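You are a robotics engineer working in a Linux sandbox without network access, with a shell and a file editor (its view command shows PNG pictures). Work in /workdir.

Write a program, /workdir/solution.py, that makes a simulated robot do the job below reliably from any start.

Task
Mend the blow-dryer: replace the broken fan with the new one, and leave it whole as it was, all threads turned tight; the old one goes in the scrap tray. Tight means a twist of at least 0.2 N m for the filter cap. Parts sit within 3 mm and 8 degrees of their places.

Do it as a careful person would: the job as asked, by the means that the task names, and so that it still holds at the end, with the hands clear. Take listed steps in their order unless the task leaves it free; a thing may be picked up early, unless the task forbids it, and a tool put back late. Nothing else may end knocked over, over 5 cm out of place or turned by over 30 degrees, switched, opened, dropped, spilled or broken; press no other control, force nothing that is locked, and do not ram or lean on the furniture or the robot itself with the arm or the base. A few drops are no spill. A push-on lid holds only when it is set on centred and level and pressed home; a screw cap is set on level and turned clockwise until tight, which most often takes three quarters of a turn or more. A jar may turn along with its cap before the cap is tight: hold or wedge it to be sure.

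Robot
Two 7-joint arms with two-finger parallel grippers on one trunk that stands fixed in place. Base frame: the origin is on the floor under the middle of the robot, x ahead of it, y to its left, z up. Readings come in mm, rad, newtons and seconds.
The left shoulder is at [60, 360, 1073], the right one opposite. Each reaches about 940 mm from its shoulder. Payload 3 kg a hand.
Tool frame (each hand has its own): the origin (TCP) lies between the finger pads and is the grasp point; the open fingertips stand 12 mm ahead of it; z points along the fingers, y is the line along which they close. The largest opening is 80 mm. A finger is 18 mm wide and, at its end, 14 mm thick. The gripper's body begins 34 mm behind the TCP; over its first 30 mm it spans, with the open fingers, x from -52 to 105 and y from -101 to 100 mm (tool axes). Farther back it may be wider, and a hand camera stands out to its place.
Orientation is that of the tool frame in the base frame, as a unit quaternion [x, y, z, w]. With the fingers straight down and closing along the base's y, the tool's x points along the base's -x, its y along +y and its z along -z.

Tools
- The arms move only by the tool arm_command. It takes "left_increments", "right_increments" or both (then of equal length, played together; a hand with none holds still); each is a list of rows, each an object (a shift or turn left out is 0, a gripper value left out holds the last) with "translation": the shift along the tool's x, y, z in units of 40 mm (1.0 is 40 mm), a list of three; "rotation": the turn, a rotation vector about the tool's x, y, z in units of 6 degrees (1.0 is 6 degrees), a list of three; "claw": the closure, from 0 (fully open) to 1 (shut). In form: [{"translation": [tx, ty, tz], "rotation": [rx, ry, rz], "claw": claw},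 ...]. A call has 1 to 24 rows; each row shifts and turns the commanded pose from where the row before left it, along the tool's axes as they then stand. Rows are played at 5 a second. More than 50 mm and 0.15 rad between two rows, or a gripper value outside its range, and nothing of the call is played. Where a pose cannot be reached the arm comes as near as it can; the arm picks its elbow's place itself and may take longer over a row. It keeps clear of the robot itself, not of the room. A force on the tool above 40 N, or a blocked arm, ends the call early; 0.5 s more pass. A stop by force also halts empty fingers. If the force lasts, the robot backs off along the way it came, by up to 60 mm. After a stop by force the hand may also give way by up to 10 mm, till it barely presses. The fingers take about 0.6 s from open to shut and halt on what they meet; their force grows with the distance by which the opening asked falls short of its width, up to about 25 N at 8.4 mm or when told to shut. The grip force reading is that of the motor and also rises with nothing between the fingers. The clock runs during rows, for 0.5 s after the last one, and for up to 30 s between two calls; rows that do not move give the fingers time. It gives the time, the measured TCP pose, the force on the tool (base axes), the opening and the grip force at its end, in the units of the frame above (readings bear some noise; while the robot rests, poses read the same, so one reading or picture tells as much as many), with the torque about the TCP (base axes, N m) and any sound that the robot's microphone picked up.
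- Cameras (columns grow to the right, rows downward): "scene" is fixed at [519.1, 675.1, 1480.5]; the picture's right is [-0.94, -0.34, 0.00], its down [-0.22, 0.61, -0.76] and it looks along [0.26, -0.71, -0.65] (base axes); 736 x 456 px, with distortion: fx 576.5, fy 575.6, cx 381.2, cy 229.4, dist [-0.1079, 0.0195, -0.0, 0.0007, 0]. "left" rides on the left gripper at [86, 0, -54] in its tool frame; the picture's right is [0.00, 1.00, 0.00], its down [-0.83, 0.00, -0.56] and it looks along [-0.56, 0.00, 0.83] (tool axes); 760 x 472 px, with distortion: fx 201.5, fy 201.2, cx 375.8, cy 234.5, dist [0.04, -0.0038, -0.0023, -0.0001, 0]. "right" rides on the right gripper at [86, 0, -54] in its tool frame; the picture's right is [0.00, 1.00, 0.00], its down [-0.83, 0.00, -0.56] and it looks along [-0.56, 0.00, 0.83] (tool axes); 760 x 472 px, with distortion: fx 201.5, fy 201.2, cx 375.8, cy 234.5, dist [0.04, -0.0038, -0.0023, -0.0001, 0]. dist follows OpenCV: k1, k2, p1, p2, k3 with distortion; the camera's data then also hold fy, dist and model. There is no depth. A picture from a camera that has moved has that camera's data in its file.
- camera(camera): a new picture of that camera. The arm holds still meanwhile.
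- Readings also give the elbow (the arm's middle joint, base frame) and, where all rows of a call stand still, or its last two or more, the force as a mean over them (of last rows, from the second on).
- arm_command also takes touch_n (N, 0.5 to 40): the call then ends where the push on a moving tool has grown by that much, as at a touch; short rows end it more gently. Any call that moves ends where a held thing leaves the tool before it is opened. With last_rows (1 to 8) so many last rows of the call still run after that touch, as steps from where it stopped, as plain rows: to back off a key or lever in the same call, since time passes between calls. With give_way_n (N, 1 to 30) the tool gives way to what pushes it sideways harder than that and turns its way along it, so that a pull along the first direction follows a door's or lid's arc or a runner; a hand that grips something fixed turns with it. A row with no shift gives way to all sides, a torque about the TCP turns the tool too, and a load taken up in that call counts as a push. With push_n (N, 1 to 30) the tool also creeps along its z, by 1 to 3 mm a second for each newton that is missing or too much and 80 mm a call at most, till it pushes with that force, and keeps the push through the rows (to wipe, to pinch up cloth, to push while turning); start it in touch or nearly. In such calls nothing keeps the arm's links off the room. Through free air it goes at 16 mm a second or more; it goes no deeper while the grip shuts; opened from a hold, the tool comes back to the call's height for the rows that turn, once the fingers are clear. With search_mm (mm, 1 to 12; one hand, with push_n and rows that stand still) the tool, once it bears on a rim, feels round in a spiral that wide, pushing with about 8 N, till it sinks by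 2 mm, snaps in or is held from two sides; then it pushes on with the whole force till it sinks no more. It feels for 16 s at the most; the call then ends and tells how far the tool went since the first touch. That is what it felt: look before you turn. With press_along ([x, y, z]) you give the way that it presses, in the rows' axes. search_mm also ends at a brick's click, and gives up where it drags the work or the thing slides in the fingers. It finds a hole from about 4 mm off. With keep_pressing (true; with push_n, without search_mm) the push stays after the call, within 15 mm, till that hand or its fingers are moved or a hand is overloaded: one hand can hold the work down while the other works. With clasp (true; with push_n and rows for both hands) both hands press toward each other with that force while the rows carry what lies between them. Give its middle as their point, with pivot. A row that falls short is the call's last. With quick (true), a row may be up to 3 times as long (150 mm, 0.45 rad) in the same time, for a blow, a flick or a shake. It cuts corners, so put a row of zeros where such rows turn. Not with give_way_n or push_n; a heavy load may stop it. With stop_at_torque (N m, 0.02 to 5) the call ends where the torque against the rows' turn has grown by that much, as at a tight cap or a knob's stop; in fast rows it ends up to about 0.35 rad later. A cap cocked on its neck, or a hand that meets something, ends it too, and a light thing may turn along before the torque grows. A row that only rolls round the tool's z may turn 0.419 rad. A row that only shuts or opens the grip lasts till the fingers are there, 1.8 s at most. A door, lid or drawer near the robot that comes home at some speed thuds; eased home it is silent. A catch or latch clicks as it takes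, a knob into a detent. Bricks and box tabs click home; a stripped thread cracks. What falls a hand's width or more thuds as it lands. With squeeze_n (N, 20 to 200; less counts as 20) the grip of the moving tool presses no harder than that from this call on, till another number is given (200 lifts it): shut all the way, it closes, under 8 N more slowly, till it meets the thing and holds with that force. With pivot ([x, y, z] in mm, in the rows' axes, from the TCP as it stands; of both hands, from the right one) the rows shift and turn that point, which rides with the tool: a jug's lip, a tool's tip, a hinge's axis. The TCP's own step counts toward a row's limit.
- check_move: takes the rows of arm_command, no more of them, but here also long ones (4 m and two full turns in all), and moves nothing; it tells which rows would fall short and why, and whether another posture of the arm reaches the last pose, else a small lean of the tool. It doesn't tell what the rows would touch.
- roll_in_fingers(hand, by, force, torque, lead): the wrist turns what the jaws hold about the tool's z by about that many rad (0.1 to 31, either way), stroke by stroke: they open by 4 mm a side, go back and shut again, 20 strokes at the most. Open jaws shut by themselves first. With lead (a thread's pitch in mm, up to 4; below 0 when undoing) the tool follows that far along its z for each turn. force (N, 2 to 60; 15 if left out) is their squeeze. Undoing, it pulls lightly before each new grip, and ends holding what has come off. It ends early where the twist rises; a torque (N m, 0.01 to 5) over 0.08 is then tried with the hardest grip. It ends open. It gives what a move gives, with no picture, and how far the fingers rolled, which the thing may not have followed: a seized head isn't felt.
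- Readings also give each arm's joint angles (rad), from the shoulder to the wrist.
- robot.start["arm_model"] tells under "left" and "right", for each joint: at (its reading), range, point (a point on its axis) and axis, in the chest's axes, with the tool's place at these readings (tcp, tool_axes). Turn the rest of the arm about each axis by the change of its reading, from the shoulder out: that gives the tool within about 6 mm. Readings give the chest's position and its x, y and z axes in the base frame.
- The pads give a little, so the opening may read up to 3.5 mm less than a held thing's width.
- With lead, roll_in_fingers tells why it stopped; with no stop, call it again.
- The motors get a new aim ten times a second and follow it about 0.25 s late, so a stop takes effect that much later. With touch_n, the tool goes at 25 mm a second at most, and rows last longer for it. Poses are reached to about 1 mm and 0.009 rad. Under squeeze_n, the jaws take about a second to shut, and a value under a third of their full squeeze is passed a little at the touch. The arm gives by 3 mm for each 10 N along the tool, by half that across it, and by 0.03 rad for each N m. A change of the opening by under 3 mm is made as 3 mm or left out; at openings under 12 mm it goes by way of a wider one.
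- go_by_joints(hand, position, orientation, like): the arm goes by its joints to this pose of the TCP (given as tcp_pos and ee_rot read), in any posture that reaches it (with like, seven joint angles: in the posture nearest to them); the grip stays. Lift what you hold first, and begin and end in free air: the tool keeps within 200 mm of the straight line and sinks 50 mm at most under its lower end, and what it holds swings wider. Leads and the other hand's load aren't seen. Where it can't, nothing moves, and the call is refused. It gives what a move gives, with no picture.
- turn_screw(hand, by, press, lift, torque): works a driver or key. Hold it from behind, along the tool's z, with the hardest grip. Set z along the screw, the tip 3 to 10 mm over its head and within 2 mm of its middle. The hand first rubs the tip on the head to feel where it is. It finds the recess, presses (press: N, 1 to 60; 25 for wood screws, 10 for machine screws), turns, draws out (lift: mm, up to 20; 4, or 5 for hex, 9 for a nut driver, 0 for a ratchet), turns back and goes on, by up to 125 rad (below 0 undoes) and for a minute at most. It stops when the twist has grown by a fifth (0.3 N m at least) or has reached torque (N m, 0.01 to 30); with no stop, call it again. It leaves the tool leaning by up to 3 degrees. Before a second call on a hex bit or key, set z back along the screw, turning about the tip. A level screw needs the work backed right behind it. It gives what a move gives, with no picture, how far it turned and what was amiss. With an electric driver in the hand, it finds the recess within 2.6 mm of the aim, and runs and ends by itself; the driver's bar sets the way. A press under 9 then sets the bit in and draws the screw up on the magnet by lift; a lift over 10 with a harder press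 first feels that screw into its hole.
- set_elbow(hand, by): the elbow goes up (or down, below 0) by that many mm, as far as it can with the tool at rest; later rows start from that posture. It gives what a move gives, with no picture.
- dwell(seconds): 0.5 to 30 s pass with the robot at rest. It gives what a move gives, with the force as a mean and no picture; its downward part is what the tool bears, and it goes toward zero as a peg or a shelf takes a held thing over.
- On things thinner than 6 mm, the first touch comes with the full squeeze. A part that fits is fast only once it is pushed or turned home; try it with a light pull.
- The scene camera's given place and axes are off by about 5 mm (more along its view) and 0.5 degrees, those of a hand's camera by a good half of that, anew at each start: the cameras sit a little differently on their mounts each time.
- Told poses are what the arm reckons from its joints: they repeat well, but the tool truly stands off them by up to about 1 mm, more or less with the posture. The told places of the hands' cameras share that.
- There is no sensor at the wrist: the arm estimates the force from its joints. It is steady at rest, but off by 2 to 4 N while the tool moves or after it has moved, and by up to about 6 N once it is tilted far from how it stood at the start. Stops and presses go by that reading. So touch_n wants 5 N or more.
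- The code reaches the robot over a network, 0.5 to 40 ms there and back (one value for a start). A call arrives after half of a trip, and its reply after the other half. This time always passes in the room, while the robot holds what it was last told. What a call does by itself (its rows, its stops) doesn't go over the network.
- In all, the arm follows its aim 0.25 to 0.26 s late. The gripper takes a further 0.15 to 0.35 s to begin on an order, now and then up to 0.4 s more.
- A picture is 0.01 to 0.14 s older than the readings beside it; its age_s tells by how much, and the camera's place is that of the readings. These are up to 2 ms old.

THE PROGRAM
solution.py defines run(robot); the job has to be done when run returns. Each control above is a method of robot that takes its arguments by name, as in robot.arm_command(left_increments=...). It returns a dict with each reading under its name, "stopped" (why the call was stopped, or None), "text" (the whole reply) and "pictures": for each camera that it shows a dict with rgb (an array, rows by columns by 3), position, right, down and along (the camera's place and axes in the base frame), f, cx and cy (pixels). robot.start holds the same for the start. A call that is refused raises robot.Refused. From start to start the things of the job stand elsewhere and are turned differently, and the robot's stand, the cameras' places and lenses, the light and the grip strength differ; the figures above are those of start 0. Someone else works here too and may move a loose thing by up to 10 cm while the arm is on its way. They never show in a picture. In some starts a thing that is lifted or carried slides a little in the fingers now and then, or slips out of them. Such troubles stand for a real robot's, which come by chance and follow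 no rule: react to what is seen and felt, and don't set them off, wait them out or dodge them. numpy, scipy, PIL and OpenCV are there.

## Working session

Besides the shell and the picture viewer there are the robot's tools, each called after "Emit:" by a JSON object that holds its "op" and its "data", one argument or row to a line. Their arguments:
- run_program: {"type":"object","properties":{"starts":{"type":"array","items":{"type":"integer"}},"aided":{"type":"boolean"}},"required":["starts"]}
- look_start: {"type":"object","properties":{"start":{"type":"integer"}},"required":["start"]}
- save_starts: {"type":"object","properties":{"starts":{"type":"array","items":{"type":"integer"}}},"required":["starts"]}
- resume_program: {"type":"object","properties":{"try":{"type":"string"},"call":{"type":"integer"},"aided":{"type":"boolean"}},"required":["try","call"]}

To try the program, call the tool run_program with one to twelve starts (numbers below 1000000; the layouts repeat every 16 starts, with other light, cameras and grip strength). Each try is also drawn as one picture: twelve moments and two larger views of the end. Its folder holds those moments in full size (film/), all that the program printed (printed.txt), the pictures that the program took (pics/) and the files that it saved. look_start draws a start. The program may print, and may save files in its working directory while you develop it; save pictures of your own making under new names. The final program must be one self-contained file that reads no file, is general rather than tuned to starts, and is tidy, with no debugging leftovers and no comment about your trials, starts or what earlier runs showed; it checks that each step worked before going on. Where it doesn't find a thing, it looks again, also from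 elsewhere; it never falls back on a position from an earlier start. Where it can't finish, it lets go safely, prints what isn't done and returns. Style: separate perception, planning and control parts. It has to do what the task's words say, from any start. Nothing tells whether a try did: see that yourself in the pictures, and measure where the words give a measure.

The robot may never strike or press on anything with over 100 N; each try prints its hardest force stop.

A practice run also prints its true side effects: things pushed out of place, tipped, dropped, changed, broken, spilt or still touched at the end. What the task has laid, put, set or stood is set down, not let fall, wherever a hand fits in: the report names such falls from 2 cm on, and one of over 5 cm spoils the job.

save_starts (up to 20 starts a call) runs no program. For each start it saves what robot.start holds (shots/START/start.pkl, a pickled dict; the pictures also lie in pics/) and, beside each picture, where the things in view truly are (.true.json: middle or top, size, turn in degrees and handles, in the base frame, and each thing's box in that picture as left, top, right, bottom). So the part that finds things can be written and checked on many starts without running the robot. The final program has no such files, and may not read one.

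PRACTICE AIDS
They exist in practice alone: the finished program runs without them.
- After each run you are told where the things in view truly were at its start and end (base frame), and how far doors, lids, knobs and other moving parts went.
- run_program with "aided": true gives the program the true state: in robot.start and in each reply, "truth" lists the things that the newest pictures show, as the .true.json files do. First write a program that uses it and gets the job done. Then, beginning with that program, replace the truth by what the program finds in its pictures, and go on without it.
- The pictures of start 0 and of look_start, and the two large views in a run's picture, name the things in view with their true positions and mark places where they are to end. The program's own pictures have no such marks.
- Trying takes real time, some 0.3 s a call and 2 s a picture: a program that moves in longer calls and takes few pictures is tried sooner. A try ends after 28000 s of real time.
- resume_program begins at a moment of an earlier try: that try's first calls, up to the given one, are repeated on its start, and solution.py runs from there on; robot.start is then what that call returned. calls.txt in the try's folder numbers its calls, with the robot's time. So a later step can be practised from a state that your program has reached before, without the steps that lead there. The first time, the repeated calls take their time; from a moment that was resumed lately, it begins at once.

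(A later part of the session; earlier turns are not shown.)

```bash
cd /workdir; cat src/b3_parts.py src/c_plan.py
```

```text
@dataclass(frozen=True)
class Looks:
    """A part's edges on the bench, on the dryer and in the hand, and the colour of its top out to a radius."""
    standing: list
    seated: list
    held: list
    top_radius: float
    light: tuple
    blue: tuple
    green: tuple

    def likeness(self, light, blue, green):
        ranges = ((light, self.light, 0.1), (blue, self.blue, 0.03), (green, self.green, 0.015))
        return np.prod([ramp(value, low - soft, low) * ramp(value, high + soft, high)
                        for value, (low, high), soft in ranges], axis=0)


LOOKS = {
    CAP: Looks(CAP_EDGES, CAP_EDGES, CAP_EDGES, 24.0, (0.0, 0.55), (-0.15, 0.12), (-0.05, 0.05)),
    BASKET: Looks(BASKET_ON_MAT, BASKET_SEATED, BASKET_HELD, 17.0, (0.5, 2.0), (0.0, 0.1), (-0.03, 0.015)),
    OLD_FAN: Looks(OLD_FAN_ON_MAT, FAN_EDGES, FAN_HELD, 4.0, (0.25, 1.7), (-0.75, -0.38), (0.07, 0.17)),
    NEW_FAN: Looks(FAN_EDGES, FAN_EDGES, FAN_HELD, 4.0, (1.0, 4.0), (-0.06, 0.05), (-0.03, 0.03)),
}
# The parts that can be stood up after a fall: their contours, and the lightness that tells top from open end.
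CUPS = {CAP: (CAP_EDGES, 0.17), BASKET: (BASKET_CONTOUR, 0.65)}


def top_likeness(view, part, feet):
    """How much of the top of a part standing at each foot has the part's own colour."""
    looks = LOOKS[part]
    top = looks.top_radius * np.vstack([heading(np.arange(0, 360, 40)), heading(np.arange(0, 360, 90)) / 2])
    return looks.likeness(*view.colours_at(feet[..., None, :] + top + part.height * UP)).mean(-1)


def match_map(views, part, spots, balls, shape, lies):
    """How well edges and colour match a part over each of some spots close together, for each way it may lie."""
    centre, scores = spots.mean(0), np.zeros((len(views), len(lies), len(spots)))
    for view, view_scores in zip(views, scores):
        colour = top_likeness(view, part, spots) * view.sees(spots + part.height * UP, balls)
        likely = colour > 0.3
        for lie, score in zip(lies if likely.any() else (), view_scores):
            foot = centre + lie.foot(part)
            outline = shape_outline(shape, (view.origin - foot) @ lie.axes, 2.0).placed(foot, lie.axes)
            points, reach = outline.points + (spots[likely] - centre)[:, None], max(1.0, 1.2 * view.scale_at(foot))
            score[likely] = colour[likely] * edge_strength(view, outline, points, reach).mean(1)
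    return np.sort(scores, axis=0)[-3:].mean(0)


def best_lie(views, scene, part, around, radius, shape, stances, least):
    """Where on the bench, and at which (tilt, yaw), a part matches best; None if nowhere well enough."""
    balls, best = dryer_balls(scene), None
    lies = [Lie(part.middle_height(tilt) * UP, tilt, yaw) for tilt, yaw in stances]
    tile = lattice(np.arange(-24, 25, 2.0), np.arange(-24, 25, 2.0), [0.0])
    steps = np.arange(-((radius + 25) // 50), (radius + 25) // 50 + 1) * 50
    for offset in lattice(steps, steps, [0.0]):
        spots = at_height(around, scene.bench) + offset + tile
        spots = spots[(np.linalg.norm((spots - around)[:, :2], axis=1) < radius) & scene.has_room(spots, part)]
        scores = match_map(views, part, spots, balls, shape, lies) if len(spots) else np.zeros((1, 1))
        if scores.max() > least:
            way, spot = np.unravel_index(scores.argmax(), scores.shape)
            least, best = scores.max(), replace(lies[way], middle=spots[spot] + lies[way].middle)
    if best is None:
        return None
    views = [view for view in views if view.sees(best.middle + part.height / 2 * UP, balls)]
    foot, _ = fit_shape(views, shape, best.foot(part), (2.5, 2.5, 0), best.axes)
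    return replace(best, middle=best.middle + foot - best.foot(part))


def find_standing(views, scene, part, around, radius):
    """The foot of the part where it stands upright on the bench within a radius, or None."""
    lie = best_lie(views, scene, part, around, radius, LOOKS[part].standing, [(0, 0)], 0.25)
    return lie and lie.foot(part)


def end_lightness(views, part, lie, end):
    """How light the top (1) or the bottom (-1) end of a lying part looks; None if no view faces it."""
    outward = end * lie.axes[:, 2]
    middle = lie.middle + part.height / 2 * outward
    face = middle + 0.6 * part.radius * heading(np.arange(0, 360, 20)) @ lie.axes.T
    seen = [view.colours_at(face)[0] for view in views if unit(view.origin - middle) @ outward > 0.25]
    return np.median(seen) if seen else None


def find_cup(views, scene, part, around, radius):
    """How a cap or basket rests on the bench within a radius, or None. Its open end is the darker one."""
    contour, in_shade = CUPS[part]
    lie = best_lie(views, scene, part, around, radius, contour, [(0, 0)] + [(90, yaw) for yaw in range(0, 180, 10)], 0.18)
    if lie is None:
        return None
    top, bottom = (end_lightness(views, part, lie, end) or in_shade for end in (1, -1))
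    return lie if top > bottom else Lie(lie.middle, 180 - lie.tilt, lie.yaw + 180)


def find_seated(views, scene, part):
    """The foot of the part where it sits on the dryer, home or a little above, or None."""
    foot, match = fit_shape(views, LOOKS[part].seated, scene.seat(part) + 4 * UP, (7, 7, 9))
    return foot if match > 0.18 and max(top_likeness(view, part, foot) for view in views) > 0.5 else None


def find_motor(views, scene):
    """The middle of the bare motor's top, or None."""
    top, match = fit_shape(views, MOTOR_EDGES, scene.axis + MOTOR_TOP * UP, (6, 6, 4))
    return top if match > 0.33 else None


def find_held(view, part, foot):
    """The foot of an upright held part in the tool frame, or None. One picture does not tell a fan's height."""
    span = (6, 6, 0 if part == NEW_FAN else 8)
    foot, match = fit_shape([view], LOOKS[part].held, view.tcp + view.tool @ foot, span)
    return (foot - view.tcp) @ view.tool if match > 0.2 else None


def describe_bench(views, scene):
    """Fill in the scene round a dryer whose axis is known. Returns the name of the first thing not found."""
    scene.handle = find_handle(views, scene.axis)
    if scene.handle is None:
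        return "the handle"
    tray = find_tray(views, scene)
    if tray is None:
        return "the scrap tray"
    scene.tray, scene.tray_yaw = tray
    scene.backdrop = find_backdrop(views, scene)
    if scene.backdrop is None:
        return "the leaflet"
    mat = find_mat(views, scene)
    if mat is None:
        return "the mat"
    scene.mat, scene.bare_spots = mat
    scene.clutter, scene.low_clutter = find_clutter(views, scene)
    scene.lying[NEW_FAN] = find_standing(views, scene, NEW_FAN, scene.axis, 330)
    return "the new fan" if scene.lying[NEW_FAN] is None else None

# ---------------------------------------------------------------------------------------------
# Planning
# ---------------------------------------------------------------------------------------------

SHOULDER = {"left": np.array([60.0, 360.0, 1073.0]), "right": np.array([60.0, -360.0, 1073.0])}
OUTWARD = {"left": 1, "right": -1}
YAW_RANGE = {"left": (-200, 70), "right": (-70, 200)}
AMPLE_ROOM = 16.0
BODY_ROUNDING, WRIST_RADIUS = 10.0, 70.0
TIPPING_LEANS, LEAST_TIP, ASTRIDE = range(-55, 36, 10), 65, 8.0
BODY_BOXES = [
    [(-18, -101, -112), (18, 101, -34)],
    [(-28, -65, -112), (28, 65, -38)],
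    [(-52, -16, -84), (-22, 16, -40)],
    [(70, -16, -82), (106, 16, -42)],
    [(22, -8, -100), (72, 8, -58)],
    [(-48, -48, -260), (48, 48, -102)],
]


@dataclass(frozen=True)
class Pose:
    point: np.ndarray
    yaw: float = 0.0
    lean: float = 0.0

    @property
    def axes(self):
        return attitude(self.yaw, self.lean)

    def shifted(self, by):
        return Pose(self.point + by, self.yaw, self.lean)

    def lifted_to(self, z):
        return Pose(at_height(self.point, z), self.yaw, self.lean)


def spare_reach(side, pose):
    """How much farther the arm could stretch at this pose."""
    fingers = pose.axes[:, 2]
    to_wrist = pose.point - 207 * fingers - SHOULDER[side]
    along = to_wrist @ fingers
    return 719 - np.hypot(np.linalg.norm(to_wrist - along * fingers) - 88, along)


def wrist_middle(side, pose):
    fingers, back = pose.axes[:, 2], at_height(SHOULDER[side] - pose.point, 0)
    return pose.point - 207 * fingers + 88 * unit(back - (back @ fingers) * fingers)


def within_reach(side, pose, spare=12.0):
    """The pose, drawn back toward the shoulder as far as the arm needs."""
    back = unit(at_height(SHOULDER[side] - pose.point, 0))
    while spare_reach(side, pose) < spare:
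        pose = pose.shifted(4 * back)
    return pose


def hand_boxes(opening):
    h = opening / 2
    fingers = [[(-9, h, -8), (9, h + 14, 12)], [(-9, -h - 14, -8), (9, -h, 12)],
               [(-11, h, -34), (11, h + 27, -8)], [(-11, -h - 27, -34), (11, -h, -8)]]
    return np.array(BODY_BOXES + fingers, np.float32)


def box_points(low, high, spacing=6.0):
    grid = lattice(*[np.linspace(a, b, int((b - a) / spacing) + 2) for a, b in zip(low, high)])
    return grid[((grid == low) | (grid == high)).any(1)]


def post_points(foot, radius, height):
    ring = radius * heading(np.arange(0, 360, 340 / radius))
    side = [ring + z * UP for z in np.linspace(0, height, int(height / 6) + 2)]
    return foot + np.vstack(side + [ring / 2 + height * UP, [height * UP]])


def hand_points(pose, opening):
    return pose.point + np.vstack([box_points(*box, 12.0) for box in hand_boxes(opening)]) @ pose.axes.T


class Obstacles:
    """Points on everything that a hand has to keep off, above a level bench."""

    def __init__(self, bench, clouds):
        self.bench = bench
        self.points = np.vstack(clouds).astype(np.float32)

    def near(self, places):
        middle = np.mean(places, axis=0)
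        radius = 310 + np.linalg.norm(places - middle, axis=1).max()
        return Obstacles(self.bench, [self.points[np.linalg.norm(self.points - middle, axis=1) < radius]])

    def room(self, side, pose, opening):
        boxes, axes = hand_boxes(opening), pose.axes
        middle, half = boxes.mean(1), (boxes[:, 1] - boxes[:, 0]) / 2
        lowest = (middle @ axes[2] - half @ np.abs(axes[2]))[:len(BODY_BOXES)].min()
        local = ((self.points - pose.point) @ axes).astype(np.float32)
        local = local[(local[:, 2] < 12 + AMPLE_ROOM) & (np.abs(local[:, 0] - 27) < 79 + AMPLE_ROOM)]
        rounding = BODY_ROUNDING * (np.arange(len(boxes), dtype=np.float32) < 2)
        outside = np.maximum(np.abs(local[:, None] - middle) - half + rounding[:, None], 0)
        nearest = (np.sqrt((outside ** 2).sum(-1)) - rounding).min(initial=AMPLE_ROOM)
        wrist = wrist_middle(side, pose).astype(np.float32)
        to_wrist = np.linalg.norm(self.points - wrist, axis=1).min(initial=wrist[2] - self.bench)
        return min(nearest, to_wrist - WRIST_RADIUS, pose.point[2] + lowest - self.bench)


def obstacles(scene, ignoring=None, extra=(), trim=0.0):
    """All that stands on the bench. The clutter's columns are an outer bound, which trim lowers."""
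    along_handle = turn("z", scene.handle).T
    sheet = scene.axis + lattice([0.0], np.arange(-400, 401, 6.0), np.arange(0, 261, 6.0))
    sheet[:, 0] -= scene.backdrop.distance(sheet) / scene.backdrop.normal[0]
    clouds = [post_points(scene.axis, 36, CAP.seat), post_points(scene.axis, 28, scene.dryer_height),
              scene.axis + box_points((25, -14, 0), (136, 14, HANDLE_TOP)) @ along_handle,
              scene.axis + box_points((85, -27, 0), (97, 27, 96)) @ along_handle,
              sheet, scene.clutter - trim * UP, *extra]
    foot = scene.lying.get(ignoring, scene.axis)
    clouds.append(scene.low_clutter[np.linalg.norm((scene.low_clutter - foot)[:, :2], axis=1) > 55])
    walls = box_points((-TRAY_HALF, -TRAY_HALF, 0), (TRAY_HALF, TRAY_HALF, TRAY_RIM))
    clouds.append(scene.tray + walls[np.abs(walls[:, :2]).max(1) == TRAY_HALF] @ turn("z", scene.tray_yaw).T)
    clouds += [post_points(foot, part.radius, part.height) for part, foot in scene.lying.items() if part != ignoring]
    return Obstacles(scene.bench, clouds)


def grip_height(part, lean=0.0):
    """Height of the TCP over the foot of a gripped part."""
    a = np.radians(abs(lean))
    return part.tips_above_foot + 12 * np.cos(a) + 9 * np.sin(a)


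def approach_opening(part):
    return min(FULL_OPENING, part.grip_width + 20)


def yaws(side, step=10):
    return range(YAW_RANGE[side][0], YAW_RANGE[side][1] + 1, step)


def ranked(side, options, around, opening, least_room=2.0):
    """Of (pose, cost) options, the poses that are clear and in reach, best first."""
    if not options:
        return []
    around, scored = around.near([pose.point for pose, _ in options]), []
    for pose, cost in options:
        reach = min(spare_reach(side, pose), spare_reach(side, pose.shifted(50 * UP)))
        room = around.room(side, pose, opening) if reach > 0 else -np.inf
        if room >= least_room:
            scored.append((cost - room - 0.2 * min(reach, 15), len(scored), pose))
    return [pose for *_, pose in sorted(scored)]


def sides_by_reach(point):
    """The arms, first the one that best reaches straight down on a point."""
    return sorted(SHOULDER, key=lambda side: -spare_reach(side, Pose(point)))


def grasps(scene, sides, part):
    """Lists of ways for an arm to take an upright part off the bench, from the roomiest to the tightest."""
    foot, leaning = scene.lying[part], sorted(range(-25, 41, 5), key=abs)
    for leans, trim, least_room in (((0,), 0, 6), (leaning, 0, 2), (leaning, 15, 2), (leaning, 30, 2), (leaning, 30, -2)):
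        for side in sides:
            options = [(Pose(foot + grip_height(part, lean) * UP, yaw, lean), 0.2 * abs(lean) + 0.01 * abs(yaw))
                       for lean in leans for yaw in yaws(side, 5)]
            yield side, ranked(side, options, obstacles(scene, part, trim=trim), approach_opening(part), least_room)


def fittings(scene, side, part, grip):
    """Poses that hold a part upright on its seat: the cap along its axis, the basket best turned as it was."""
    if part == CAP and grip.lean:
        return []
    wanted = grip.yaw - scene.turned[part] if part == BASKET else 0
    poses = [Pose(scene.seat(part) + grip_height(part, grip.lean) * UP, yaw, grip.lean)
             for yaw in sorted(yaws(side, 5), key=lambda yaw: -heading(yaw - wanted)[0])]
    return [pose for pose in poses if spare_reach(side, pose.shifted(30 * UP)) > -2]


def open_spots(scene, part):
    """Bare spots of the mat with their costs, best first: near the dryer and well off everything else."""
    things = obstacles(scene, ignoring=part).points[::3, :2]
    spots = []
    for spot in scene.bare_spots:
        gap = min(np.linalg.norm(things - spot[:2], axis=1).min(), scene.inside_mat(spot) + 4) - part.radius
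        if gap > 20:
            spots.append((spot, 0.02 * np.linalg.norm(spot - scene.axis) - 0.3 * min(gap, 65)))
    return sorted(spots, key=lambda option: option[1])


def parking_places(scene, side, part, lean):
    """Poses that stand a held part on the mat."""
    options = [(Pose(spot + grip_height(part, lean) * UP, yaw, lean), cost + 0.02 * abs(yaw))
               for spot, cost in open_spots(scene, part)[:80] for yaw in (0, 40, -40)]
    return ranked(side, options, obstacles(scene, ignoring=part), approach_opening(part), least_room=6.0)


def astride(middle, yaw, lean):
    """The pose in which the fingertips reach just past a part's middle."""
    return Pose(middle - ASTRIDE * attitude(yaw, lean)[:, 2], yaw, lean)


def carried_top(lie, grip, yaw, lean):
    """Where the top of a gripped part points once the hand has turned to another yaw and lean."""
    return attitude(yaw, lean) @ grip.axes.T @ lie.axes[:, 2]


def tipped(lie, grip, lean):
    """How many degrees nearer to upright a gripped part is once the hand is at another lean."""
    return lie.tilt - np.degrees(np.arccos(np.clip(carried_top(lie, grip, 0, lean)[2], -1, 1)))


def grips_across(side, lie, must_tip):
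    """Grips across the axis of a fallen part, with their costs."""
    options = []
    for yaw in lie.yaw + np.arange(-540, 541, 15 if lie.tilt == 180 else 180):
        for lean in TIPPING_LEANS if YAW_RANGE[side][0] <= yaw <= YAW_RANGE[side][1] else ():
            grip = astride(lie.middle, yaw, lean)
            gain = max(tipped(lie, grip, other) for other in (TIPPING_LEANS[1], TIPPING_LEANS[-2]))
            if gain >= LEAST_TIP or not must_tip:
                options.append((grip, -0.2 * gain if must_tip else 0.2 * abs(lean)))
    return options


def tipping_grasps(scene, part, lie):
    """Lists of ways for an arm to take a fallen part, first those from which it can be tipped."""
    for must_tip, trim, least_room in ((True, 0, 4), (False, 0, 4), (False, 30, 0)):
        for side in sides_by_reach(lie.middle):
            around = obstacles(scene, part, trim=trim)
            yield side, ranked(side, grips_across(side, lie, must_tip), around, FULL_OPENING, least_room)


def leads_on(around, part, lie, grip, pose):
    """Whether a fallen part that is let go at a pose comes to stand upright, or else can be tipped from there."""
    top = carried_top(lie, grip, pose.yaw, pose.lean)
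    tilt = 180 if top[2] < -0.7 else 90
    middle = at_height(pose.point + ASTRIDE * pose.axes[:, 2], around.bench + part.middle_height(tilt))
    after = Lie(middle, tilt, np.degrees(np.arctan2(top[1], top[0])))
    return top[2] > 0.7 or any(ranked(side, grips_across(side, after, True), around, FULL_OPENING, 6) for side in SHOULDER)


def tipping_places(scene, side, part, lie, grip):
    """Poses that set a fallen part on the mat: tipped toward upright or else as it is, and not set to roll off."""
    around, spots, poses = obstacles(scene, ignoring=part), open_spots(scene, part), []
    spots = spots[::len(spots) // 25 + 1]
    for leans in ([lean for lean in TIPPING_LEANS if tipped(lie, grip, lean) >= LEAST_TIP], [grip.lean]):
        options = []
        for (spot, cost), yaw, lean in itertools.product(spots, yaws(side, 20), leans):
            gain, across = tipped(lie, grip, lean), abs(carried_top(lie, grip, yaw, lean)[1])
            pose = astride(spot + part.middle_height(lie.tilt - gain) * UP, yaw, lean)
            options.append((pose, cost - 0.4 * gain + 8 * across + 0.02 * abs(yaw - grip.yaw)))
        clear = ranked(side, options, around, FULL_OPENING, least_room=6.0)
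        poses += [*itertools.islice((pose for pose in clear if leads_on(around, part, lie, grip, pose)), 5), *clear[:2]]
    return poses


def holds_on_handle(scene, side):
    """Poses that rest shut fingertips on the handle, leaning away to leave room over the fan."""
    spot = scene.axis + 55 * heading(scene.handle) + HANDLE_TOP * UP
    options = []
    for yaw, lean in itertools.product(yaws(side), (45, 52)):
        aside = abs((yaw - scene.handle) % 360 - 180)
        if aside <= 70:
            axes = attitude(yaw, lean)
            options.append((Pose(spot - axes @ (9, 0, 12), yaw, lean), 0.1 * aside + 0.1 * lean))
    around = obstacles(scene)
    around.points = around.points[np.linalg.norm(around.points - spot, axis=1) > 45]
    return ranked(side, options, around, 0.0)


def pulls(scene, side, foot, other_hand):
    """Ways to take a seated fan by its hub beside the hand that holds the dryer down."""
    around = obstacles(scene, extra=[hand_points(other_hand, 0.0), hand_points(other_hand.shifted(-30 * UP), 0.0)])
    around.points = around.points[np.linalg.norm(around.points[:, :2] - foot[:2], axis=1) > 30]
    options = [(Pose(foot + grip_height(OLD_FAN, lean) * UP, yaw, lean), 0.1 * lean + 0.01 * abs(yaw))
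               for lean in (0, 8, 15, 22, 28) for yaw in yaws(side)]
    return ranked(side, options, around, approach_opening(OLD_FAN), least_room=5.0)


def tray_places(scene, side, held_lean):
    """Poses that set the old fan on the tray's floor, at most a little tilted."""
    options = []
    for offset in lattice((-15, 0, 15), (-15, 0, 15), (0,)):
        foot = scene.tray + turn("z", scene.tray_yaw) @ offset + TRAY_FLOOR * UP
        for tilt, yaw in itertools.product((0, 7, 14), yaws(side)):
            lean = held_lean - tilt
            point = foot + (grip_height(OLD_FAN, held_lean) + OLD_FAN.radius * np.sin(np.radians(tilt))) * UP
            options.append((Pose(point, yaw, lean), 0.2 * tilt + 0.08 * np.linalg.norm(offset) + 0.03 * abs(yaw)))
    return ranked(side, options, obstacles(scene), OLD_FAN.grip_width + 10)



def tour_poses(scene, side, round_number):
    """Where an arm looks down on the bench from; later rounds look from other places."""
    outward, away = OUTWARD[side], 30 * round_number
    spots = [(-110 - away, 60 - away), (-110 + away, 190), (-15 - away, 185)]
    return [within_reach(side, Pose(scene.axis + (x, outward * y, 250))) for x, y in spots]


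def inspection_poses(side, top, round_number):
    """Two poses from which the hand's camera sees the top of the dryer from different sides."""
    pair = ((-70, 0), (-105, -30), (30, -45))[round_number]
    return [within_reach(side, Pose(top + (32 + 6 * round_number) * UP, OUTWARD[side] * yaw), 2) for yaw in pair]


def circling_poses(scene, side, spot):
    """Poses from which the hand's camera sees a spot of the bench from all round, each as low as there is room."""
    around, poses = obstacles(scene), []
    for yaw in OUTWARD[side] * np.array([60, 0, -75, -150]):
        column = [within_reach(side, Pose(at_height(spot, scene.bench + z) - 25 * heading(yaw), yaw))
                  for z in (140, 185, 230)]
        poses.append(next((pose for pose in column if around.room(side, pose, FULL_OPENING) > 12), column[-1]))
    return poses


def peck_offsets():
    """Where to try a part that does not go in at once: on the spot, then on two rings round it."""
    return np.vstack([np.zeros(3), 1.5 * heading(np.arange(0, 360, 60)), 3.0 * heading(np.arange(0, 360, 36))])
```

```bash
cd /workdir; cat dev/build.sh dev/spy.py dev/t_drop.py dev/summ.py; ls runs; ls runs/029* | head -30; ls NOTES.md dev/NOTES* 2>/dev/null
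```

```text
#!/bin/sh
cd /workdir
if [ "$1" = spy ]; then cat src/*.py dev/spy.py $2 > solution.py; else cat src/*.py > solution.py; fi
python -m pyflakes solution.py 2>/dev/null | head; python -c "import ast;ast.parse(open('/workdir/solution.py').read())"


import pickle, traceback, inspect, time
np.set_printoptions(suppress=True,linewidth=200,precision=1)
LOG=open('log.txt','w',buffering=1)
class Spy:
    def __init__(s,robot):
        s.r=robot; s.start=robot.start; s.Refused=robot.Refused; s.known={}; s.last=robot.start; s.slow=0; s.note(robot.start); s.calls=0; s.job=None
    def note(s,rep):
        for t in rep.get('truth') or []:
            if 'centre' in t or 'top' in t: s.known[t['name']]=t
    def log(s,*a): print(s.calls,*a,file=LOG)
    def where(s):
        st=[f for f in inspect.stack(0)[2:] if isinstance(f.frame.f_locals.get('self'),Job) and f.function not in('run','persist','travel')]
        part=next((f.frame.f_locals['part'].name.split()[0] for f in st if f.frame.f_locals.get('part')),'')
        return '-'.join([f.function.replace('_','') for f in st[::-1]][-3:]+[part])
    def __getattr__(s,name):
        def f(**kw):
            rep=getattr(s.r,name)(**kw); s.note(rep); s.calls+=1
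            if name=='camera':
                k=kw['camera']; tag=s.where(); pic={a:b for a,b in rep['pictures'][k].items() if a!='rgb'}
                h=s.job.hands.get(k); m=h and h.mount
                pickle.dump(dict(pic=pic,side=k,call=s.calls,tag=tag,p=s.last.get(k+'_tcp_pos'),q=s.last.get(k+'_ee_rot'),gap=s.last.get(k+'_finger_gap'),truth=rep.get('truth'),mount=m and (m.place,m.axes,m.gains)),open(f'{s.calls:03d}_{tag}.pkl','wb'))
                if h and h.holding and rep.get('truth'):
                    t=s.known[h.holding.name]; s.log('   inhand',tag,(np.array(t['centre'])-h.point)@h.axes,'tilt',t['tilt'],'gap',h.gap)
            elif name=='check_move':
                if 'every row' not in rep['text']: s.log('   check:',s.where(),rep['text'][:160].replace('\n',' '))
            else:
                s.last=rep
                x=[l.replace("the force on the tool changed by as much as was asked; the commanded pose now lies on the row's line",'touch')[:130] for l in rep['text'].split('\n') if not l.startswith(('left','right','chest','time'))]
                if x: s.log('   |',s.where(),x,*[f"{k} {np.array(rep[k+'_tcp_pos'])} F{np.array(rep[k+'_wrist_force'])}" for k in SHOULDER if k+'_increments' in kw or kw.get('hand')==k])
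            return rep
        return f
    def foot(s,name):
        t=s.known.get(name)
        return np.full(3,np.nan) if not t else at_height(t['centre'],t['foot_top_z'][0])
SPY=None
def _wrap(name,part_at=None):
    g=globals()[name]
    def f(*a):
        t=time.process_time(); r=g(*a); part=a[part_at] if part_at else None
        err=''
        if r is not None and name=='find_cup': err=f"TRUE {SPY.known.get(part.name)}"[:150]
        elif r is not None and part and name!='find_held': err=f"err {r-SPY.foot(part.name)} tilt {SPY.known.get(part.name,{}).get('tilt')}"
        if r is None and part: err=f"TRUTH {SPY.foot(part.name)} tilt {SPY.known.get(part.name,{}).get('tilt')}"
        if name=='find_held': err=f'ref {a[2]}'
        SPY.log(name,part.name if part else '',r,err,'q %.2f'%LASTQ[0],'%.1fs'%(time.process_time()-t)); return r
    globals()[name]=f
LASTQ=[0]
_fs=fit_shape
def fit_shape(*a):
    r=_fs(*a); LASTQ[0]=r[1]; return r
for _n,_p in (('find_cup',2),('find_standing',2),('find_seated',2),('find_motor',None),('find_held',1),('find_tray',None),('find_dryer',None),('find_handle',None)): _wrap(_n,_p)
def _logged(cls,name):
    g=getattr(cls,name)
    def f(obj,*a,**k):
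        r=g(obj,*a,**k); SPY.log(name,*[getattr(x,'name',getattr(x,'side',x)) for x in a if not isinstance(x,list) and not inspect.isgenerator(x)],'->',r if name!='plan_grasp' else (r[0].side,r[1])); return r
    setattr(cls,name,f)
for _n in ('first_reachable','plan_grasp'): _logged(Job,_n)
_rec=Job.recover
def _recover(obj,part,trouble):
    SPY.log('TROUBLE',trouble); return _rec(obj,part,trouble)
Job.recover=_recover
def run(robot):
    global SPY
    SPY=Spy(robot); job=SPY.job=Job(SPY)
    try: job.run()
    except Exception: print(traceback.format_exc()[-900:])
    SPY.log('END',SPY.last['time'],{k:(v.get('centre') or v.get('top'),v.get('tilt')) for k,v in SPY.known.items() if k.split()[-1] in('cap','fan','basket','tray')})

_cmd=Hand.command; DROP={}
def _command(h,rows,**o):
    if not DROP:
        rng=np.random.default_rng(int(np.sum(SPY.start['pictures']['scene']['rgb'][::9,::9]))+SEED)
        DROP.update(part=CAP if rng.random()<.8 else BASKET,lift=int(rng.random()<.5),at=rng.uniform(0.15,1)*430,gone=0,lifts=0,was=False,done=False)
    D=DROP; held=h.holding==D['part']
    if D['was'] and not any(x.holding==D['part'] for x in SPY.job.hands.values()) and D['gone']>30: D['lifts']+=1; D['gone']=0
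    D['was']=any(x.holding==D['part'] for x in SPY.job.hands.values())
    if held and not D['done'] and not o:
        for i,r in enumerate(rows):
            D['gone']+=40*np.linalg.norm(r.get('translation',0))
            if D['lifts']==D['lift'] and D['gone']>D['at']*(1 if D['lift']==0 else .75):
                D['done']=True
                if i: _cmd(h,rows[:i])
                SPY.log('THROW',D['part'].name,h.point-SPY.job.scene.axis)
                h.link.call('arm_command',**{h.side+'_increments':[dict(r,claw=1-(D['part'].grip_width+4)/80) for r in rows[i:i+2]]+[{}]*3})
                return _cmd(h,[{'claw':1.0}])
    return _cmd(h,rows,**o)
Hand.command=_command
SEED=1
import sys,glob,re
for run in sorted(glob.glob(f'/workdir/runs/{sys.argv[1]}_*'),key=lambda r:int(r.split('start')[-1])):
    try: L=open(run+'/log.txt').read().splitlines()
    except FileNotFoundError: print(run,'no log'); continue
    P=open(run+'/printed.txt').read().strip().splitlines()
    peck={k:sum('insert-'+k in l and 'touch' in l for l in L) for k in ('new','lint','filter')}
    tilt=[(l.split()[0],l.split()[2].split('-')[-1],re.search(r'\[.*\]',l).group(),re.search(r'tilt (\d+)',l).group(1)) for l in L if 'inhand puton' in l and int(re.search(r'tilt (\d+)',l).group(1))>1]
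    print(run[14:],'t',L[-1].split()[2],'pecks',list(peck.values()),'grasps',sum('plan_grasp' in l for l in L),'None',sum(' None ' in l and 'END' not in l for l in L),tilt or '',P[-1][:60])
    for l in L:
        if 'TROUBLE' in l or 'thud' in l or 'crack' in l: print('      ',l[:200])
002_start1
003_start0
004_start0
005_start0
006_start0
007_start0
008_start0
009_start0
010_start0
011_start0
012_start0
013_start0
014_start0
015_start0
016_start0
017_start1
018_start10
018_start11
018_start12
018_start13
018_start2
018_start3
018_start4
018_start5
018_start6
018_start7
018_start8
018_start9
019_start2
020_start0
020_start2
021_start0
021_start10
021_start2
021_start3
022_start10
022_start11
022_start14
022_start15
022_start16
022_start17
022_start18
022_start19
022_start20
022_start21
022_start22
022_start23
023_start24
023_start25
024_start10
025_start23
025_start26
025_start27
025_start28
025_start29
025_start30
025_start31
025_start32
025_start33
025_start34
025_start35
025_start36
026_start24
026_start26
027_start26
027_start29
028_start29
028_start30
029_start1
029_start2
029_start4
029_start5
029_start6
029_start7
029_start8
029_start9
runs/029_start1:
003_survey-.pkl
004_survey-.pkl
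007_survey-tour-.pkl
009_survey-tour-.pkl
011_survey-tour-.pkl
014_survey-tour-.pkl
016_survey-tour-.pkl
018_survey-tour-.pkl
021_survey-inspect-lookatdryer-filter.pkl
024_survey-inspect-lookatdryer-filter.pkl
027_takeoff-inspect-lookatdryer-filter.pkl
030_takeoff-inspect-lookatdryer-filter.pkl
044_setaside-hasstayed-filter.pkl
047_takeoff-inspect-lookatdryer-lint.pkl
050_takeoff-inspect-lookatdryer-lint.pkl
063_setaside-hasstayed-lint.pkl
066_takeoff-inspect-lookatdryer-broken.pkl
069_takeoff-inspect-lookatdryer-broken.pkl
089_scrap-broken.pkl
091_scrap-broken.pkl
097_scrap-broken.pkl
098_scrap-hasstayed-broken.pkl
102_puton-inspect-lookatdryer-new.pkl
105_puton-inspect-lookatdryer-new.pkl
108_puton-fetch-hasstayed-new.pkl
111_puton-fetch-hasstayed-new.pkl
122_puton-insert-new.pkl
140_puton-inspect-lookatdryer-new.pkl
143_puton-inspect-lookatdryer-new.pkl
NOTES.md
```

```bash
cd /workdir; python dev/summ.py 029; echo; awk '$1>=100 && $1<=160' runs/029_start9/log.txt | cut -c1-220 | head -50
```

```text
029_start1 t 677.5 pecks [1, 1, 1] grasps 10 None 3  The blow-dryer is mended.
       160    | puton-insert-lint ['heard: thud'] left [727.4  12.5 951.8] F[-0.5 -0.1  0.8]
       161 TROUBLE the lint basket slipped out of the fingers
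       275 TROUBLE the lint basket slipped out of the fingers
       276 TROUBLE the left arm did not get through: stopped in row 1 (left hand): the held thing left the tool; the commanded pose is now the measured one
       354 TROUBLE the filter cap slipped out of the fingers
029_start2 t 586.2 pecks [1, 1, 1] grasps 6 None 2 [('167', 'new', '[-2.2  0.  15.9]', '3')] The blow-dryer is mended.
       57 TROUBLE the lint basket slipped out of the fingers
       83    | setaside-unload-setdown-lint ['heard: thud'] left [652.6  10.8 969.5] F[-1.6  1.1  0.2]
       84 TROUBLE the lint basket slipped out of the fingers
       190 TROUBLE the lint basket is not where it was
       225 TROUBLE the lint basket is not where it was
       268 TROUBLE the lint basket has slid in the fingers
029_start4 t 413.8 pecks [1, 5, 1] grasps 3 None 0  The blow-dryer is mended.
       45    | setaside-unload-setdown-filter ['heard: thud'] right [626.7 -98.  872.3] F[ 1.5 -0.6 -0.1]
       46 TROUBLE the filter cap slipped out of the fingers
029_start5 t 384.8 pecks [1, 1, 1] grasps 3 None 0  The blow-dryer is mended.
       59 TROUBLE the lint basket slipped out of the fingers
029_start6 t 459.5 pecks [1, 1, 1] grasps 4 None 0  The blow-dryer is mended.
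       39    | setaside-unload-setdown-filter ['heard: thud'] left [646.6 -36.8 969.5] F[ 1.  -0.5  0.8]
       40 TROUBLE the filter cap slipped out of the fingers
       216 TROUBLE the filter cap has to be gripped anew
029_start7 t 390.0 pecks [1, 1, 1] grasps 3 None 0  The blow-dryer is mended.
       41 TROUBLE the filter cap slipped out of the fingers
029_start8 t 486.1 pecks [1, 1, 1] grasps 5 None 3  The blow-dryer is mended.
       184 TROUBLE the filter cap slipped out of the fingers
029_start9 t 475.8 pecks [1, 1, 1] grasps 5 None 0  The blow-dryer is mended.
       123 TROUBLE the new fan has slid in the fingers
       223    | puton-insert-filter ['heard: thud'] left [628.1 -48.6 969.7] F[-1.   0.1  1. ]
       224 TROUBLE the filter cap slipped out of the fingers

106 find_motor  [729.2  12.7 870.5]  q 0.57 0.1s
107 plan_grasp new fan -> ('left', Pose(point=array([644.6,  60.4, 765.2]), yaw=-30, lean=0))
109 find_standing new fan [644.8  59.3 739.7] err [-0.2 -0.7 -0.3] tilt 0 q 0.50 0.1s
112 find_standing new fan [645.3  59.4 739.7] err [ 0.3 -0.6 -0.3] tilt 0 q 0.43 0.1s
123    inhand puton-insert-new [-0.2  0.5 19.7] tilt 1 gap 12.5
123 find_held new fan [ 4.3 -0.2 26.1] ref [-0.4 -0.  26.1] q 0.37 0.0s
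123 TROUBLE the new fan has slid in the fingers
124 first_reachable left a bare spot -> Pose(point=array([ 648.1, -128.4,  765.2]), yaw=-40, lean=0)
127    | recover-unload-setdown-new ['stopped in row 9 (left hand): touch, as far along as the tool got'] left [ 648.7 -128.8  772. ] F[-0.5  1.   1.6]
128    | recover-unload-setdown-new ['stopped in row 2 (left hand): touch, as far along as the tool got'] left [ 648.3 -128.3  772. ] F[-0.1  0.9  2.2]
146 find_tray  (array([ 759.6, -117.8,  739.7]), 1.0)  q 0.33 0.3s
146 find_standing new fan [ 649.1 -128.8  739.7] err [ 0.1  0.2 -0.3] tilt 0 q 0.43 0.8s
147 plan_grasp new fan -> ('left', Pose(point=array([ 649.1, -128.8,  765.2]), yaw=-35, lean=0))
149 find_standing new fan [ 649.2 -129.5  739.7] err [ 0.2 -0.5 -0.3] tilt 0 q 0.50 0.1s
152 find_standing new fan [ 649.6 -129.   739.7] err [ 0.6 -0.  -0.3] tilt 0 q 0.44 0.1s
159    inhand puton-insert-new [ 1.2  0.1 13.5] tilt 1 gap 12.7
159 find_held new fan [ 1.   0.1 26.2] ref [-0.1 -0.  26.2] q 0.36 0.0s
```

```bash
cd /workdir; cat dev/env.py dev/data.py; grep -n "" runs/029_start2/log.txt | cut -c1-200 | sed -n 15,110p
```

```text
import sys,glob,time,pickle; sys.path.insert(0,'/workdir/dev')
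from data import *
for _f in sorted(glob.glob('/workdir/src/[abc]*.py')): exec(compile(open(_f).read(),_f,'exec'))
np.set_printoptions(suppress=True,linewidth=200,precision=2)
NOM=Mount(np.array([86.3,0,-54.]),Rot.from_matrix([[0,1,0],[-.8271,0,-.562],[-.562,0,.8271]]).as_matrix(),np.ones(3))
def V(s,mount=None): return View(s.picture,s.p,s.R,s.gap,mount or (Mount(*s.mount) if getattr(s,'mount',None) else MOUNT.get((s.run,s.side),NOM)))
try: MOUNT={k:Mount(*m) for k,m in pickle.load(open('/workdir/dev/mounts.pkl','rb')).items()}
except Exception: MOUNT={}

def SC(run):
    d=pickle.load(open('/workdir/dev/scenes.pkl','rb'))[run]; L=d['low_clutter']; d['low_clutter']=L[(L[:,1]<d['mat'][:,1].min())|(L[:,1]>d['mat'][:,1].max())]; return Scene(**(d|{'backdrop':Plane(*d['backdrop'])}))

_SCN={}
def scene_of(run):
    if run not in _SCN:
        S=shots(run,'survey'); c=at_height(next(s for s in S[::-1] if 'filter cap' in s.T).foot('filter cap'),740)
        sc=Scene(c,0); describe_bench([V(s) for s in S if 'lookat' not in s.tag and getattr(s,'mount',None)],sc); _SCN[run]=sc
    return _SCN[run]
def at(run,*calls): return [s for s in shots(run) if s.call in calls]
import glob,pickle,os,cv2,numpy as np
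from scipy.spatial.transform import Rotation as Rot
class Shot:
    def __init__(s,f,png):
        d=pickle.load(open(f,'rb')); s.__dict__.update(d); s.png=png; s.run=os.path.dirname(f); s.name=os.path.basename(s.run)+'/'+os.path.basename(f)[:-4]
        s.T={t['name']:t for t in (d['truth'] or []) if 'centre' in t}
        s.tray=next((t for t in (d['truth'] or []) if t['name']=='scrap tray' and 'top' in t),None)
        if s.q is not None: s.R=Rot.from_quat(s.q).as_matrix(); s.p=np.array(s.p)
    @property
    def rgb(s): return cv2.imread(s.png)[:,:,::-1]
    @property
    def picture(s): return dict(s.pic,rgb=s.rgb)
    def foot(s,name):
        t=s.T[name]; return np.array([*t['centre'][:2],t['foot_top_z'][0]])
def shots(run,*tags):
    P=sorted(glob.glob(run+'/[0-9]*.pkl'),key=lambda f:int(os.path.basename(f).split('_')[0])); G=sorted([g for g in glob.glob(run+'/pics/*.png') if '/000_' not in g],key=lambda f:int(os.path.basename(f).split('_')[0]))
    assert len(P)==len(G),(run,len(P),len(G))
    S=[Shot(f,g) for f,g in zip(P,G)]
    return [s for s in S if not tags or s.tag.startswith(tags)]
RUNS=sorted(glob.glob('/workdir/runs/01[78]_*'),key=lambda r:int(r.split('start')[-1]))
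def montage(ims,cols,out='/workdir/dev/v.png'):
    ims=list(ims)
    while len(ims)%cols: ims.append(np.zeros_like(ims[0]))
    cv2.imwrite(out,np.vstack([np.hstack(ims[i:i+cols]) for i in range(0,len(ims),cols)]))
def crop(rgb,box,sc,gamma=1.0,text=None):
    x0,y0,x1,y1=box
    im=cv2.resize(np.ascontiguousarray(rgb[y0:y1,x0:x1,::-1]).astype(np.float32),None,fx=sc,fy=sc,interpolation=cv2.INTER_CUBIC)
    im=(255*np.clip(im/255.,0,1)**gamma).astype(np.uint8)
    if text: cv2.putText(im,text,(3,14),0,0.45,(0,255,255),1)
    return im
def dots(im,uv,box,sc,col=(0,255,0),r=0):
    for p in (np.reshape(uv,(-1,2))-box[:2]+0.5)*sc-0.5:
        if np.isfinite(p).all() and np.abs(p).max()<1e4: cv2.circle(im,(int(round(p[0])),int(round(p[1]))),r,col,-1)
    return im
15:71 find_seated lint basket [728.4  62.3 864.4] err [-0.6  0.3  0.4] tilt 0 q 0.34 0.3s
16:81 first_reachable left a bare spot -> Pose(point=array([627.6,  -7.6, 768. ]), yaw=0, lean=0.0)
17:82 THROW lint basket [-24.3 -16.1 229.1]
18:83    | setaside-unload-setdown-lint ['heard: thud'] left [652.6  10.8 969.5] F[-1.6  1.1  0.2]
19:84 TROUBLE the lint basket slipped out of the fingers
20:100 find_tray  (array([759.8, -69. , 739.5]), -1.0)  q 0.32 0.3s
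21:100 find_cup lint basket Lie(middle=array([666.4,  17.2, 758.8]), tilt=0, yaw=0) TRUE {'name': 'lint basket', 'centre': [665.0, 18.0, 759.0], 'size': [46.0, 46.0, 38.0], 'yaw': -24.0, 'tilt': 0, 'f
22:112 find_cup lint basket Lie(middle=array([665.6,  18.9, 758.8]), tilt=0, yaw=0) TRUE {'name': 'lint basket', 'centre': [665.0, 18.0, 759.0], 'size': [46.0, 46.0, 38.0], 'yaw': -24.0, 'tilt': 0, 'f
23:118 find_seated broken fan [729.   62.9 871.1] err [0.  0.9 0.1] tilt 0 q 0.34 0.1s
24:119 first_reachable left the handle -> Pose(point=array([750.9, 114.2, 859.4]), yaw=-80, lean=45)
25:123    | scrap-takeoff-pulloff-broken ['stopped in row 8 (left hand): touch, as far along as the tool got'] left [751.5 113.9 860.8] F[-0.9  0.7 -0.4]
26:125 first_reachable right the broken fan -> Pose(point=array([729. ,  62.9, 898.5]), yaw=60, lean=15)
27:132    | scrap-takeoff-pulloff-broken ['heard: pop'] right [729.6  63.3 931. ] F[ 0.4 -0.1 -1.7]
28:136 first_reachable right the tray -> Pose(point=array([759.8, -69. , 773.3]), yaw=-30, lean=8)
29:138    inhand scrap-broken [ 4.  -0.2 14.9] tilt 7 gap 13.2
30:138 find_tray  (array([760.3, -68.1, 739.5]), 1.0)  q 0.50 0.2s
31:140    inhand scrap-broken [ 3.9 -0.8 14.6] tilt 8 gap 13.2
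32:140 find_tray  (array([761.9, -67.8, 739.5]), -1.0)  q 0.42 0.1s
33:142    | scrap-setdown-broken ['stopped in row 10 (right hand): touch, as far along as the tool got'] right [759.3 -68.5 773.7] F[ 1.1 -0.5  0. ]
34:146 find_tray  (array([762.6, -67.5, 739.5]), 1.0)  q 0.46 0.2s
35:147 find_standing broken fan [760.7 -70.1 739.5] err [ 2.7 -1.1 -4.5] tilt 0 q 0.47 0.0s
36:154 find_motor  [728.9  62.8 870. ]  q 0.60 0.1s
37:155 plan_grasp new fan -> ('left', Pose(point=array([791.3, 227.3, 766.4]), yaw=35, lean=-10))
38:157 find_standing new fan [790.7 226.7 739.5] err [-0.3 -1.3 -0.5] tilt 0 q 0.42 0.0s
39:160 find_standing new fan [790.8 228.2 739.5] err [-0.2  0.2 -0.5] tilt 0 q 0.48 0.0s
40:167    inhand puton-insert-new [-2.2  0.  15.9] tilt 3 gap 12.8
41:167 find_held new fan [-4.   0.1 26.6] ref [-4.6 -0.  26.5] q 0.33 0.0s
42:169    | puton-insert-new ['stopped in row 8 (left hand): touch, as far along as the tool got'] left [728.9  62.4 900.3] F[-1.8  1.1  0.4]
43:175    | puton-presshome-new ['heard: snap'] left [730.   62.2 899. ] F[-3.6  2.9 18.1]
44:184 find_seated new fan [728.5  62.2 871.1] err [-0.5  0.2  0.1] tilt 0 q 0.54 0.1s
45:185 plan_grasp lint basket -> ('left', Pose(point=array([665.6,  18.9, 770.9]), yaw=25, lean=30))
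46:187 find_standing lint basket [665.5  18.7 739.5] err [ 0.5  0.7 -0.5] tilt 0 q 0.38 0.0s
47:190 find_standing lint basket None TRUTH [665.  18. 740.] tilt 0 q 0.38 0.0s
48:190 TROUBLE the lint basket is not where it was
49:206 find_tray  (array([760.9, -68.9, 739.5]), -1.0)  q 0.32 0.3s
50:206 find_cup lint basket Lie(middle=array([666.5,  17.6, 758.8]), tilt=0, yaw=0) TRUE {'name': 'lint basket', 'centre': [665.0, 18.0, 759.0], 'size': [46.0, 46.0, 38.0], 'yaw': -24.0, 'tilt': 0, 'f
51:218 find_cup lint basket Lie(middle=array([665.3,  18.4, 758.8]), tilt=0, yaw=0) TRUE {'name': 'lint basket', 'centre': [665.0, 18.0, 759.0], 'size': [46.0, 46.0, 38.0], 'yaw': -24.0, 'tilt': 0, 'f
52:219 plan_grasp lint basket -> ('left', Pose(point=array([665.3,  18.4, 770.9]), yaw=25, lean=30))
53:222 find_standing lint basket [665.2  19.  739.5] err [ 0.2  1.  -0.5] tilt 0 q 0.39 0.0s
54:225 find_standing lint basket None TRUTH [665.  18. 740.] tilt 0 q 0.39 0.0s
55:225 TROUBLE the lint basket is not where it was
56:241 find_tray  (array([761. , -68.6, 739.5]), 1.0)  q 0.31 0.4s
57:241 find_cup lint basket Lie(middle=array([666. ,  17.4, 758.8]), tilt=0, yaw=0) TRUE {'name': 'lint basket', 'centre': [665.0, 18.0, 759.0], 'size': [46.0, 46.0, 38.0], 'yaw': -24.0, 'tilt': 0, 'f
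58:253 find_cup lint basket Lie(middle=array([665.2,  18.5, 758.8]), tilt=0, yaw=0) TRUE {'name': 'lint basket', 'centre': [665.0, 18.0, 759.0], 'size': [46.0, 46.0, 38.0], 'yaw': -24.0, 'tilt': 0, 'f
59:254 plan_grasp lint basket -> ('left', Pose(point=array([665.2,  18.5, 770.9]), yaw=20, lean=30))
60:257 find_standing lint basket [665.5  18.5 739.5] err [ 0.5  0.5 -0.5] tilt 0 q 0.37 0.1s
61:260 find_standing lint basket [664.8  18.2 739.5] err [-0.2  0.2 -0.5] tilt 0 q 0.38 0.1s
62:268    inhand puton-insert-lint [ 6.1 -0.3 10.2] tilt 0 gap 45.2
63:268 find_held lint basket [10.1  0.5 22.7] ref [15.8 -0.  27.8] q 0.23 0.2s
64:268 TROUBLE the lint basket has slid in the fingers
65:269 first_reachable left a bare spot -> Pose(point=array([627.6,  -7.6, 770.9]), yaw=0, lean=30)
66:272    | recover-unload-setdown-lint ['stopped in row 10 (left hand): touch, as far along as the tool got'] left [627.   -8.  771.4] F[-0.7  1.   0.6]
67:290 find_tray  (array([760.7, -68.8, 739.5]), -1.0)  q 0.30 0.3s
68:290 find_cup lint basket Lie(middle=array([628.2,  -9.2, 758.8]), tilt=0, yaw=0) TRUE {'name': 'lint basket', 'centre': [627.0, -9.0, 759.0], 'size': [46.0, 46.0, 38.0], 'yaw': -44.0, 'tilt': 0, 'f
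69:303 find_cup lint basket Lie(middle=array([626.9,  -7.9, 758.8]), tilt=0, yaw=0) TRUE {'name': 'lint basket', 'centre': [627.0, -9.0, 759.0], 'size': [46.0, 46.0, 38.0], 'yaw': -44.0, 'tilt': 0, 'f
70:305 plan_grasp lint basket -> ('left', Pose(point=array([626.9,  -7.9, 768. ]), yaw=0, lean=0))
71:307 find_standing lint basket [626.9  -8.7 739.5] err [-0.1  0.3 -0.5] tilt 0 q 0.40 0.1s
72:310 find_standing lint basket [626.7  -8.3 739.5] err [-0.3  0.7 -0.5] tilt 0 q 0.39 0.1s
73:317    inhand puton-insert-lint [-0.3 -0.2  8.7] tilt 0 gap 45.2
74:317 find_held lint basket [ 0.6  0.1 27. ] ref [-0.4  0.  28.1] q 0.35 0.2s
75:322    | puton-insert-lint ['stopped in row 14 (left hand): touch, as far along as the tool got'] left [728.7  62.  891.5] F[-1.8  1.1  0.8]
76:330 find_seated lint basket [728.6  62.4 863.7] err [-0.4  0.4 -0.3] tilt 0 q 0.29 0.4s
77:331 plan_grasp filter cap -> ('left', Pose(point=array([637.6, 162.6, 776.5]), yaw=0, lean=0))
78:333 find_standing filter cap [637.4 161.6 739.5] err [-0.6 -0.4 -0.5] tilt 0 q 0.52 0.1s
79:336 find_standing filter cap [637.7 162.5 739.5] err [-0.3  0.5 -0.5] tilt 0 q 0.51 0.1s
80:346    inhand puton-insert-filter [ 0.3 -0.2  9.8] tilt 0 gap 58.4
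81:346 find_held filter cap [ 0.2  0.1 35.9] ref [-0.3 -0.  36.6] q 0.47 0.1s
82:348    | puton-insert-filter ['stopped in row 17 (left hand): touch, as far along as the tool got'] left [728.4  63.3 900.1] F[-0.8  1.2  0.7]
83:349    | puton-filter ['fingers rolled: 12.531', 'strokes: 6', 'stopped: the twist at the wrist rose to the torque asked for'] left [726.7  61.8 894.6] F[-1.8  0.7  0.3]
84:357 find_seated filter cap [727.6  63.4 857.8] err [-0.4  0.4 -0.2] tilt 0 q 0.34 0.2s
85:358 END 586.2 {'new fan': ([728.0, 63.0, 883.0], 0), 'filter cap': ([728.0, 63.0, 884.0], 0), 'scrap tray': ([759.0, -68.0, 744.0], None), 'bottle cap': ([708.0, -506.0, 748.0], 0), 'lint basket': 
```

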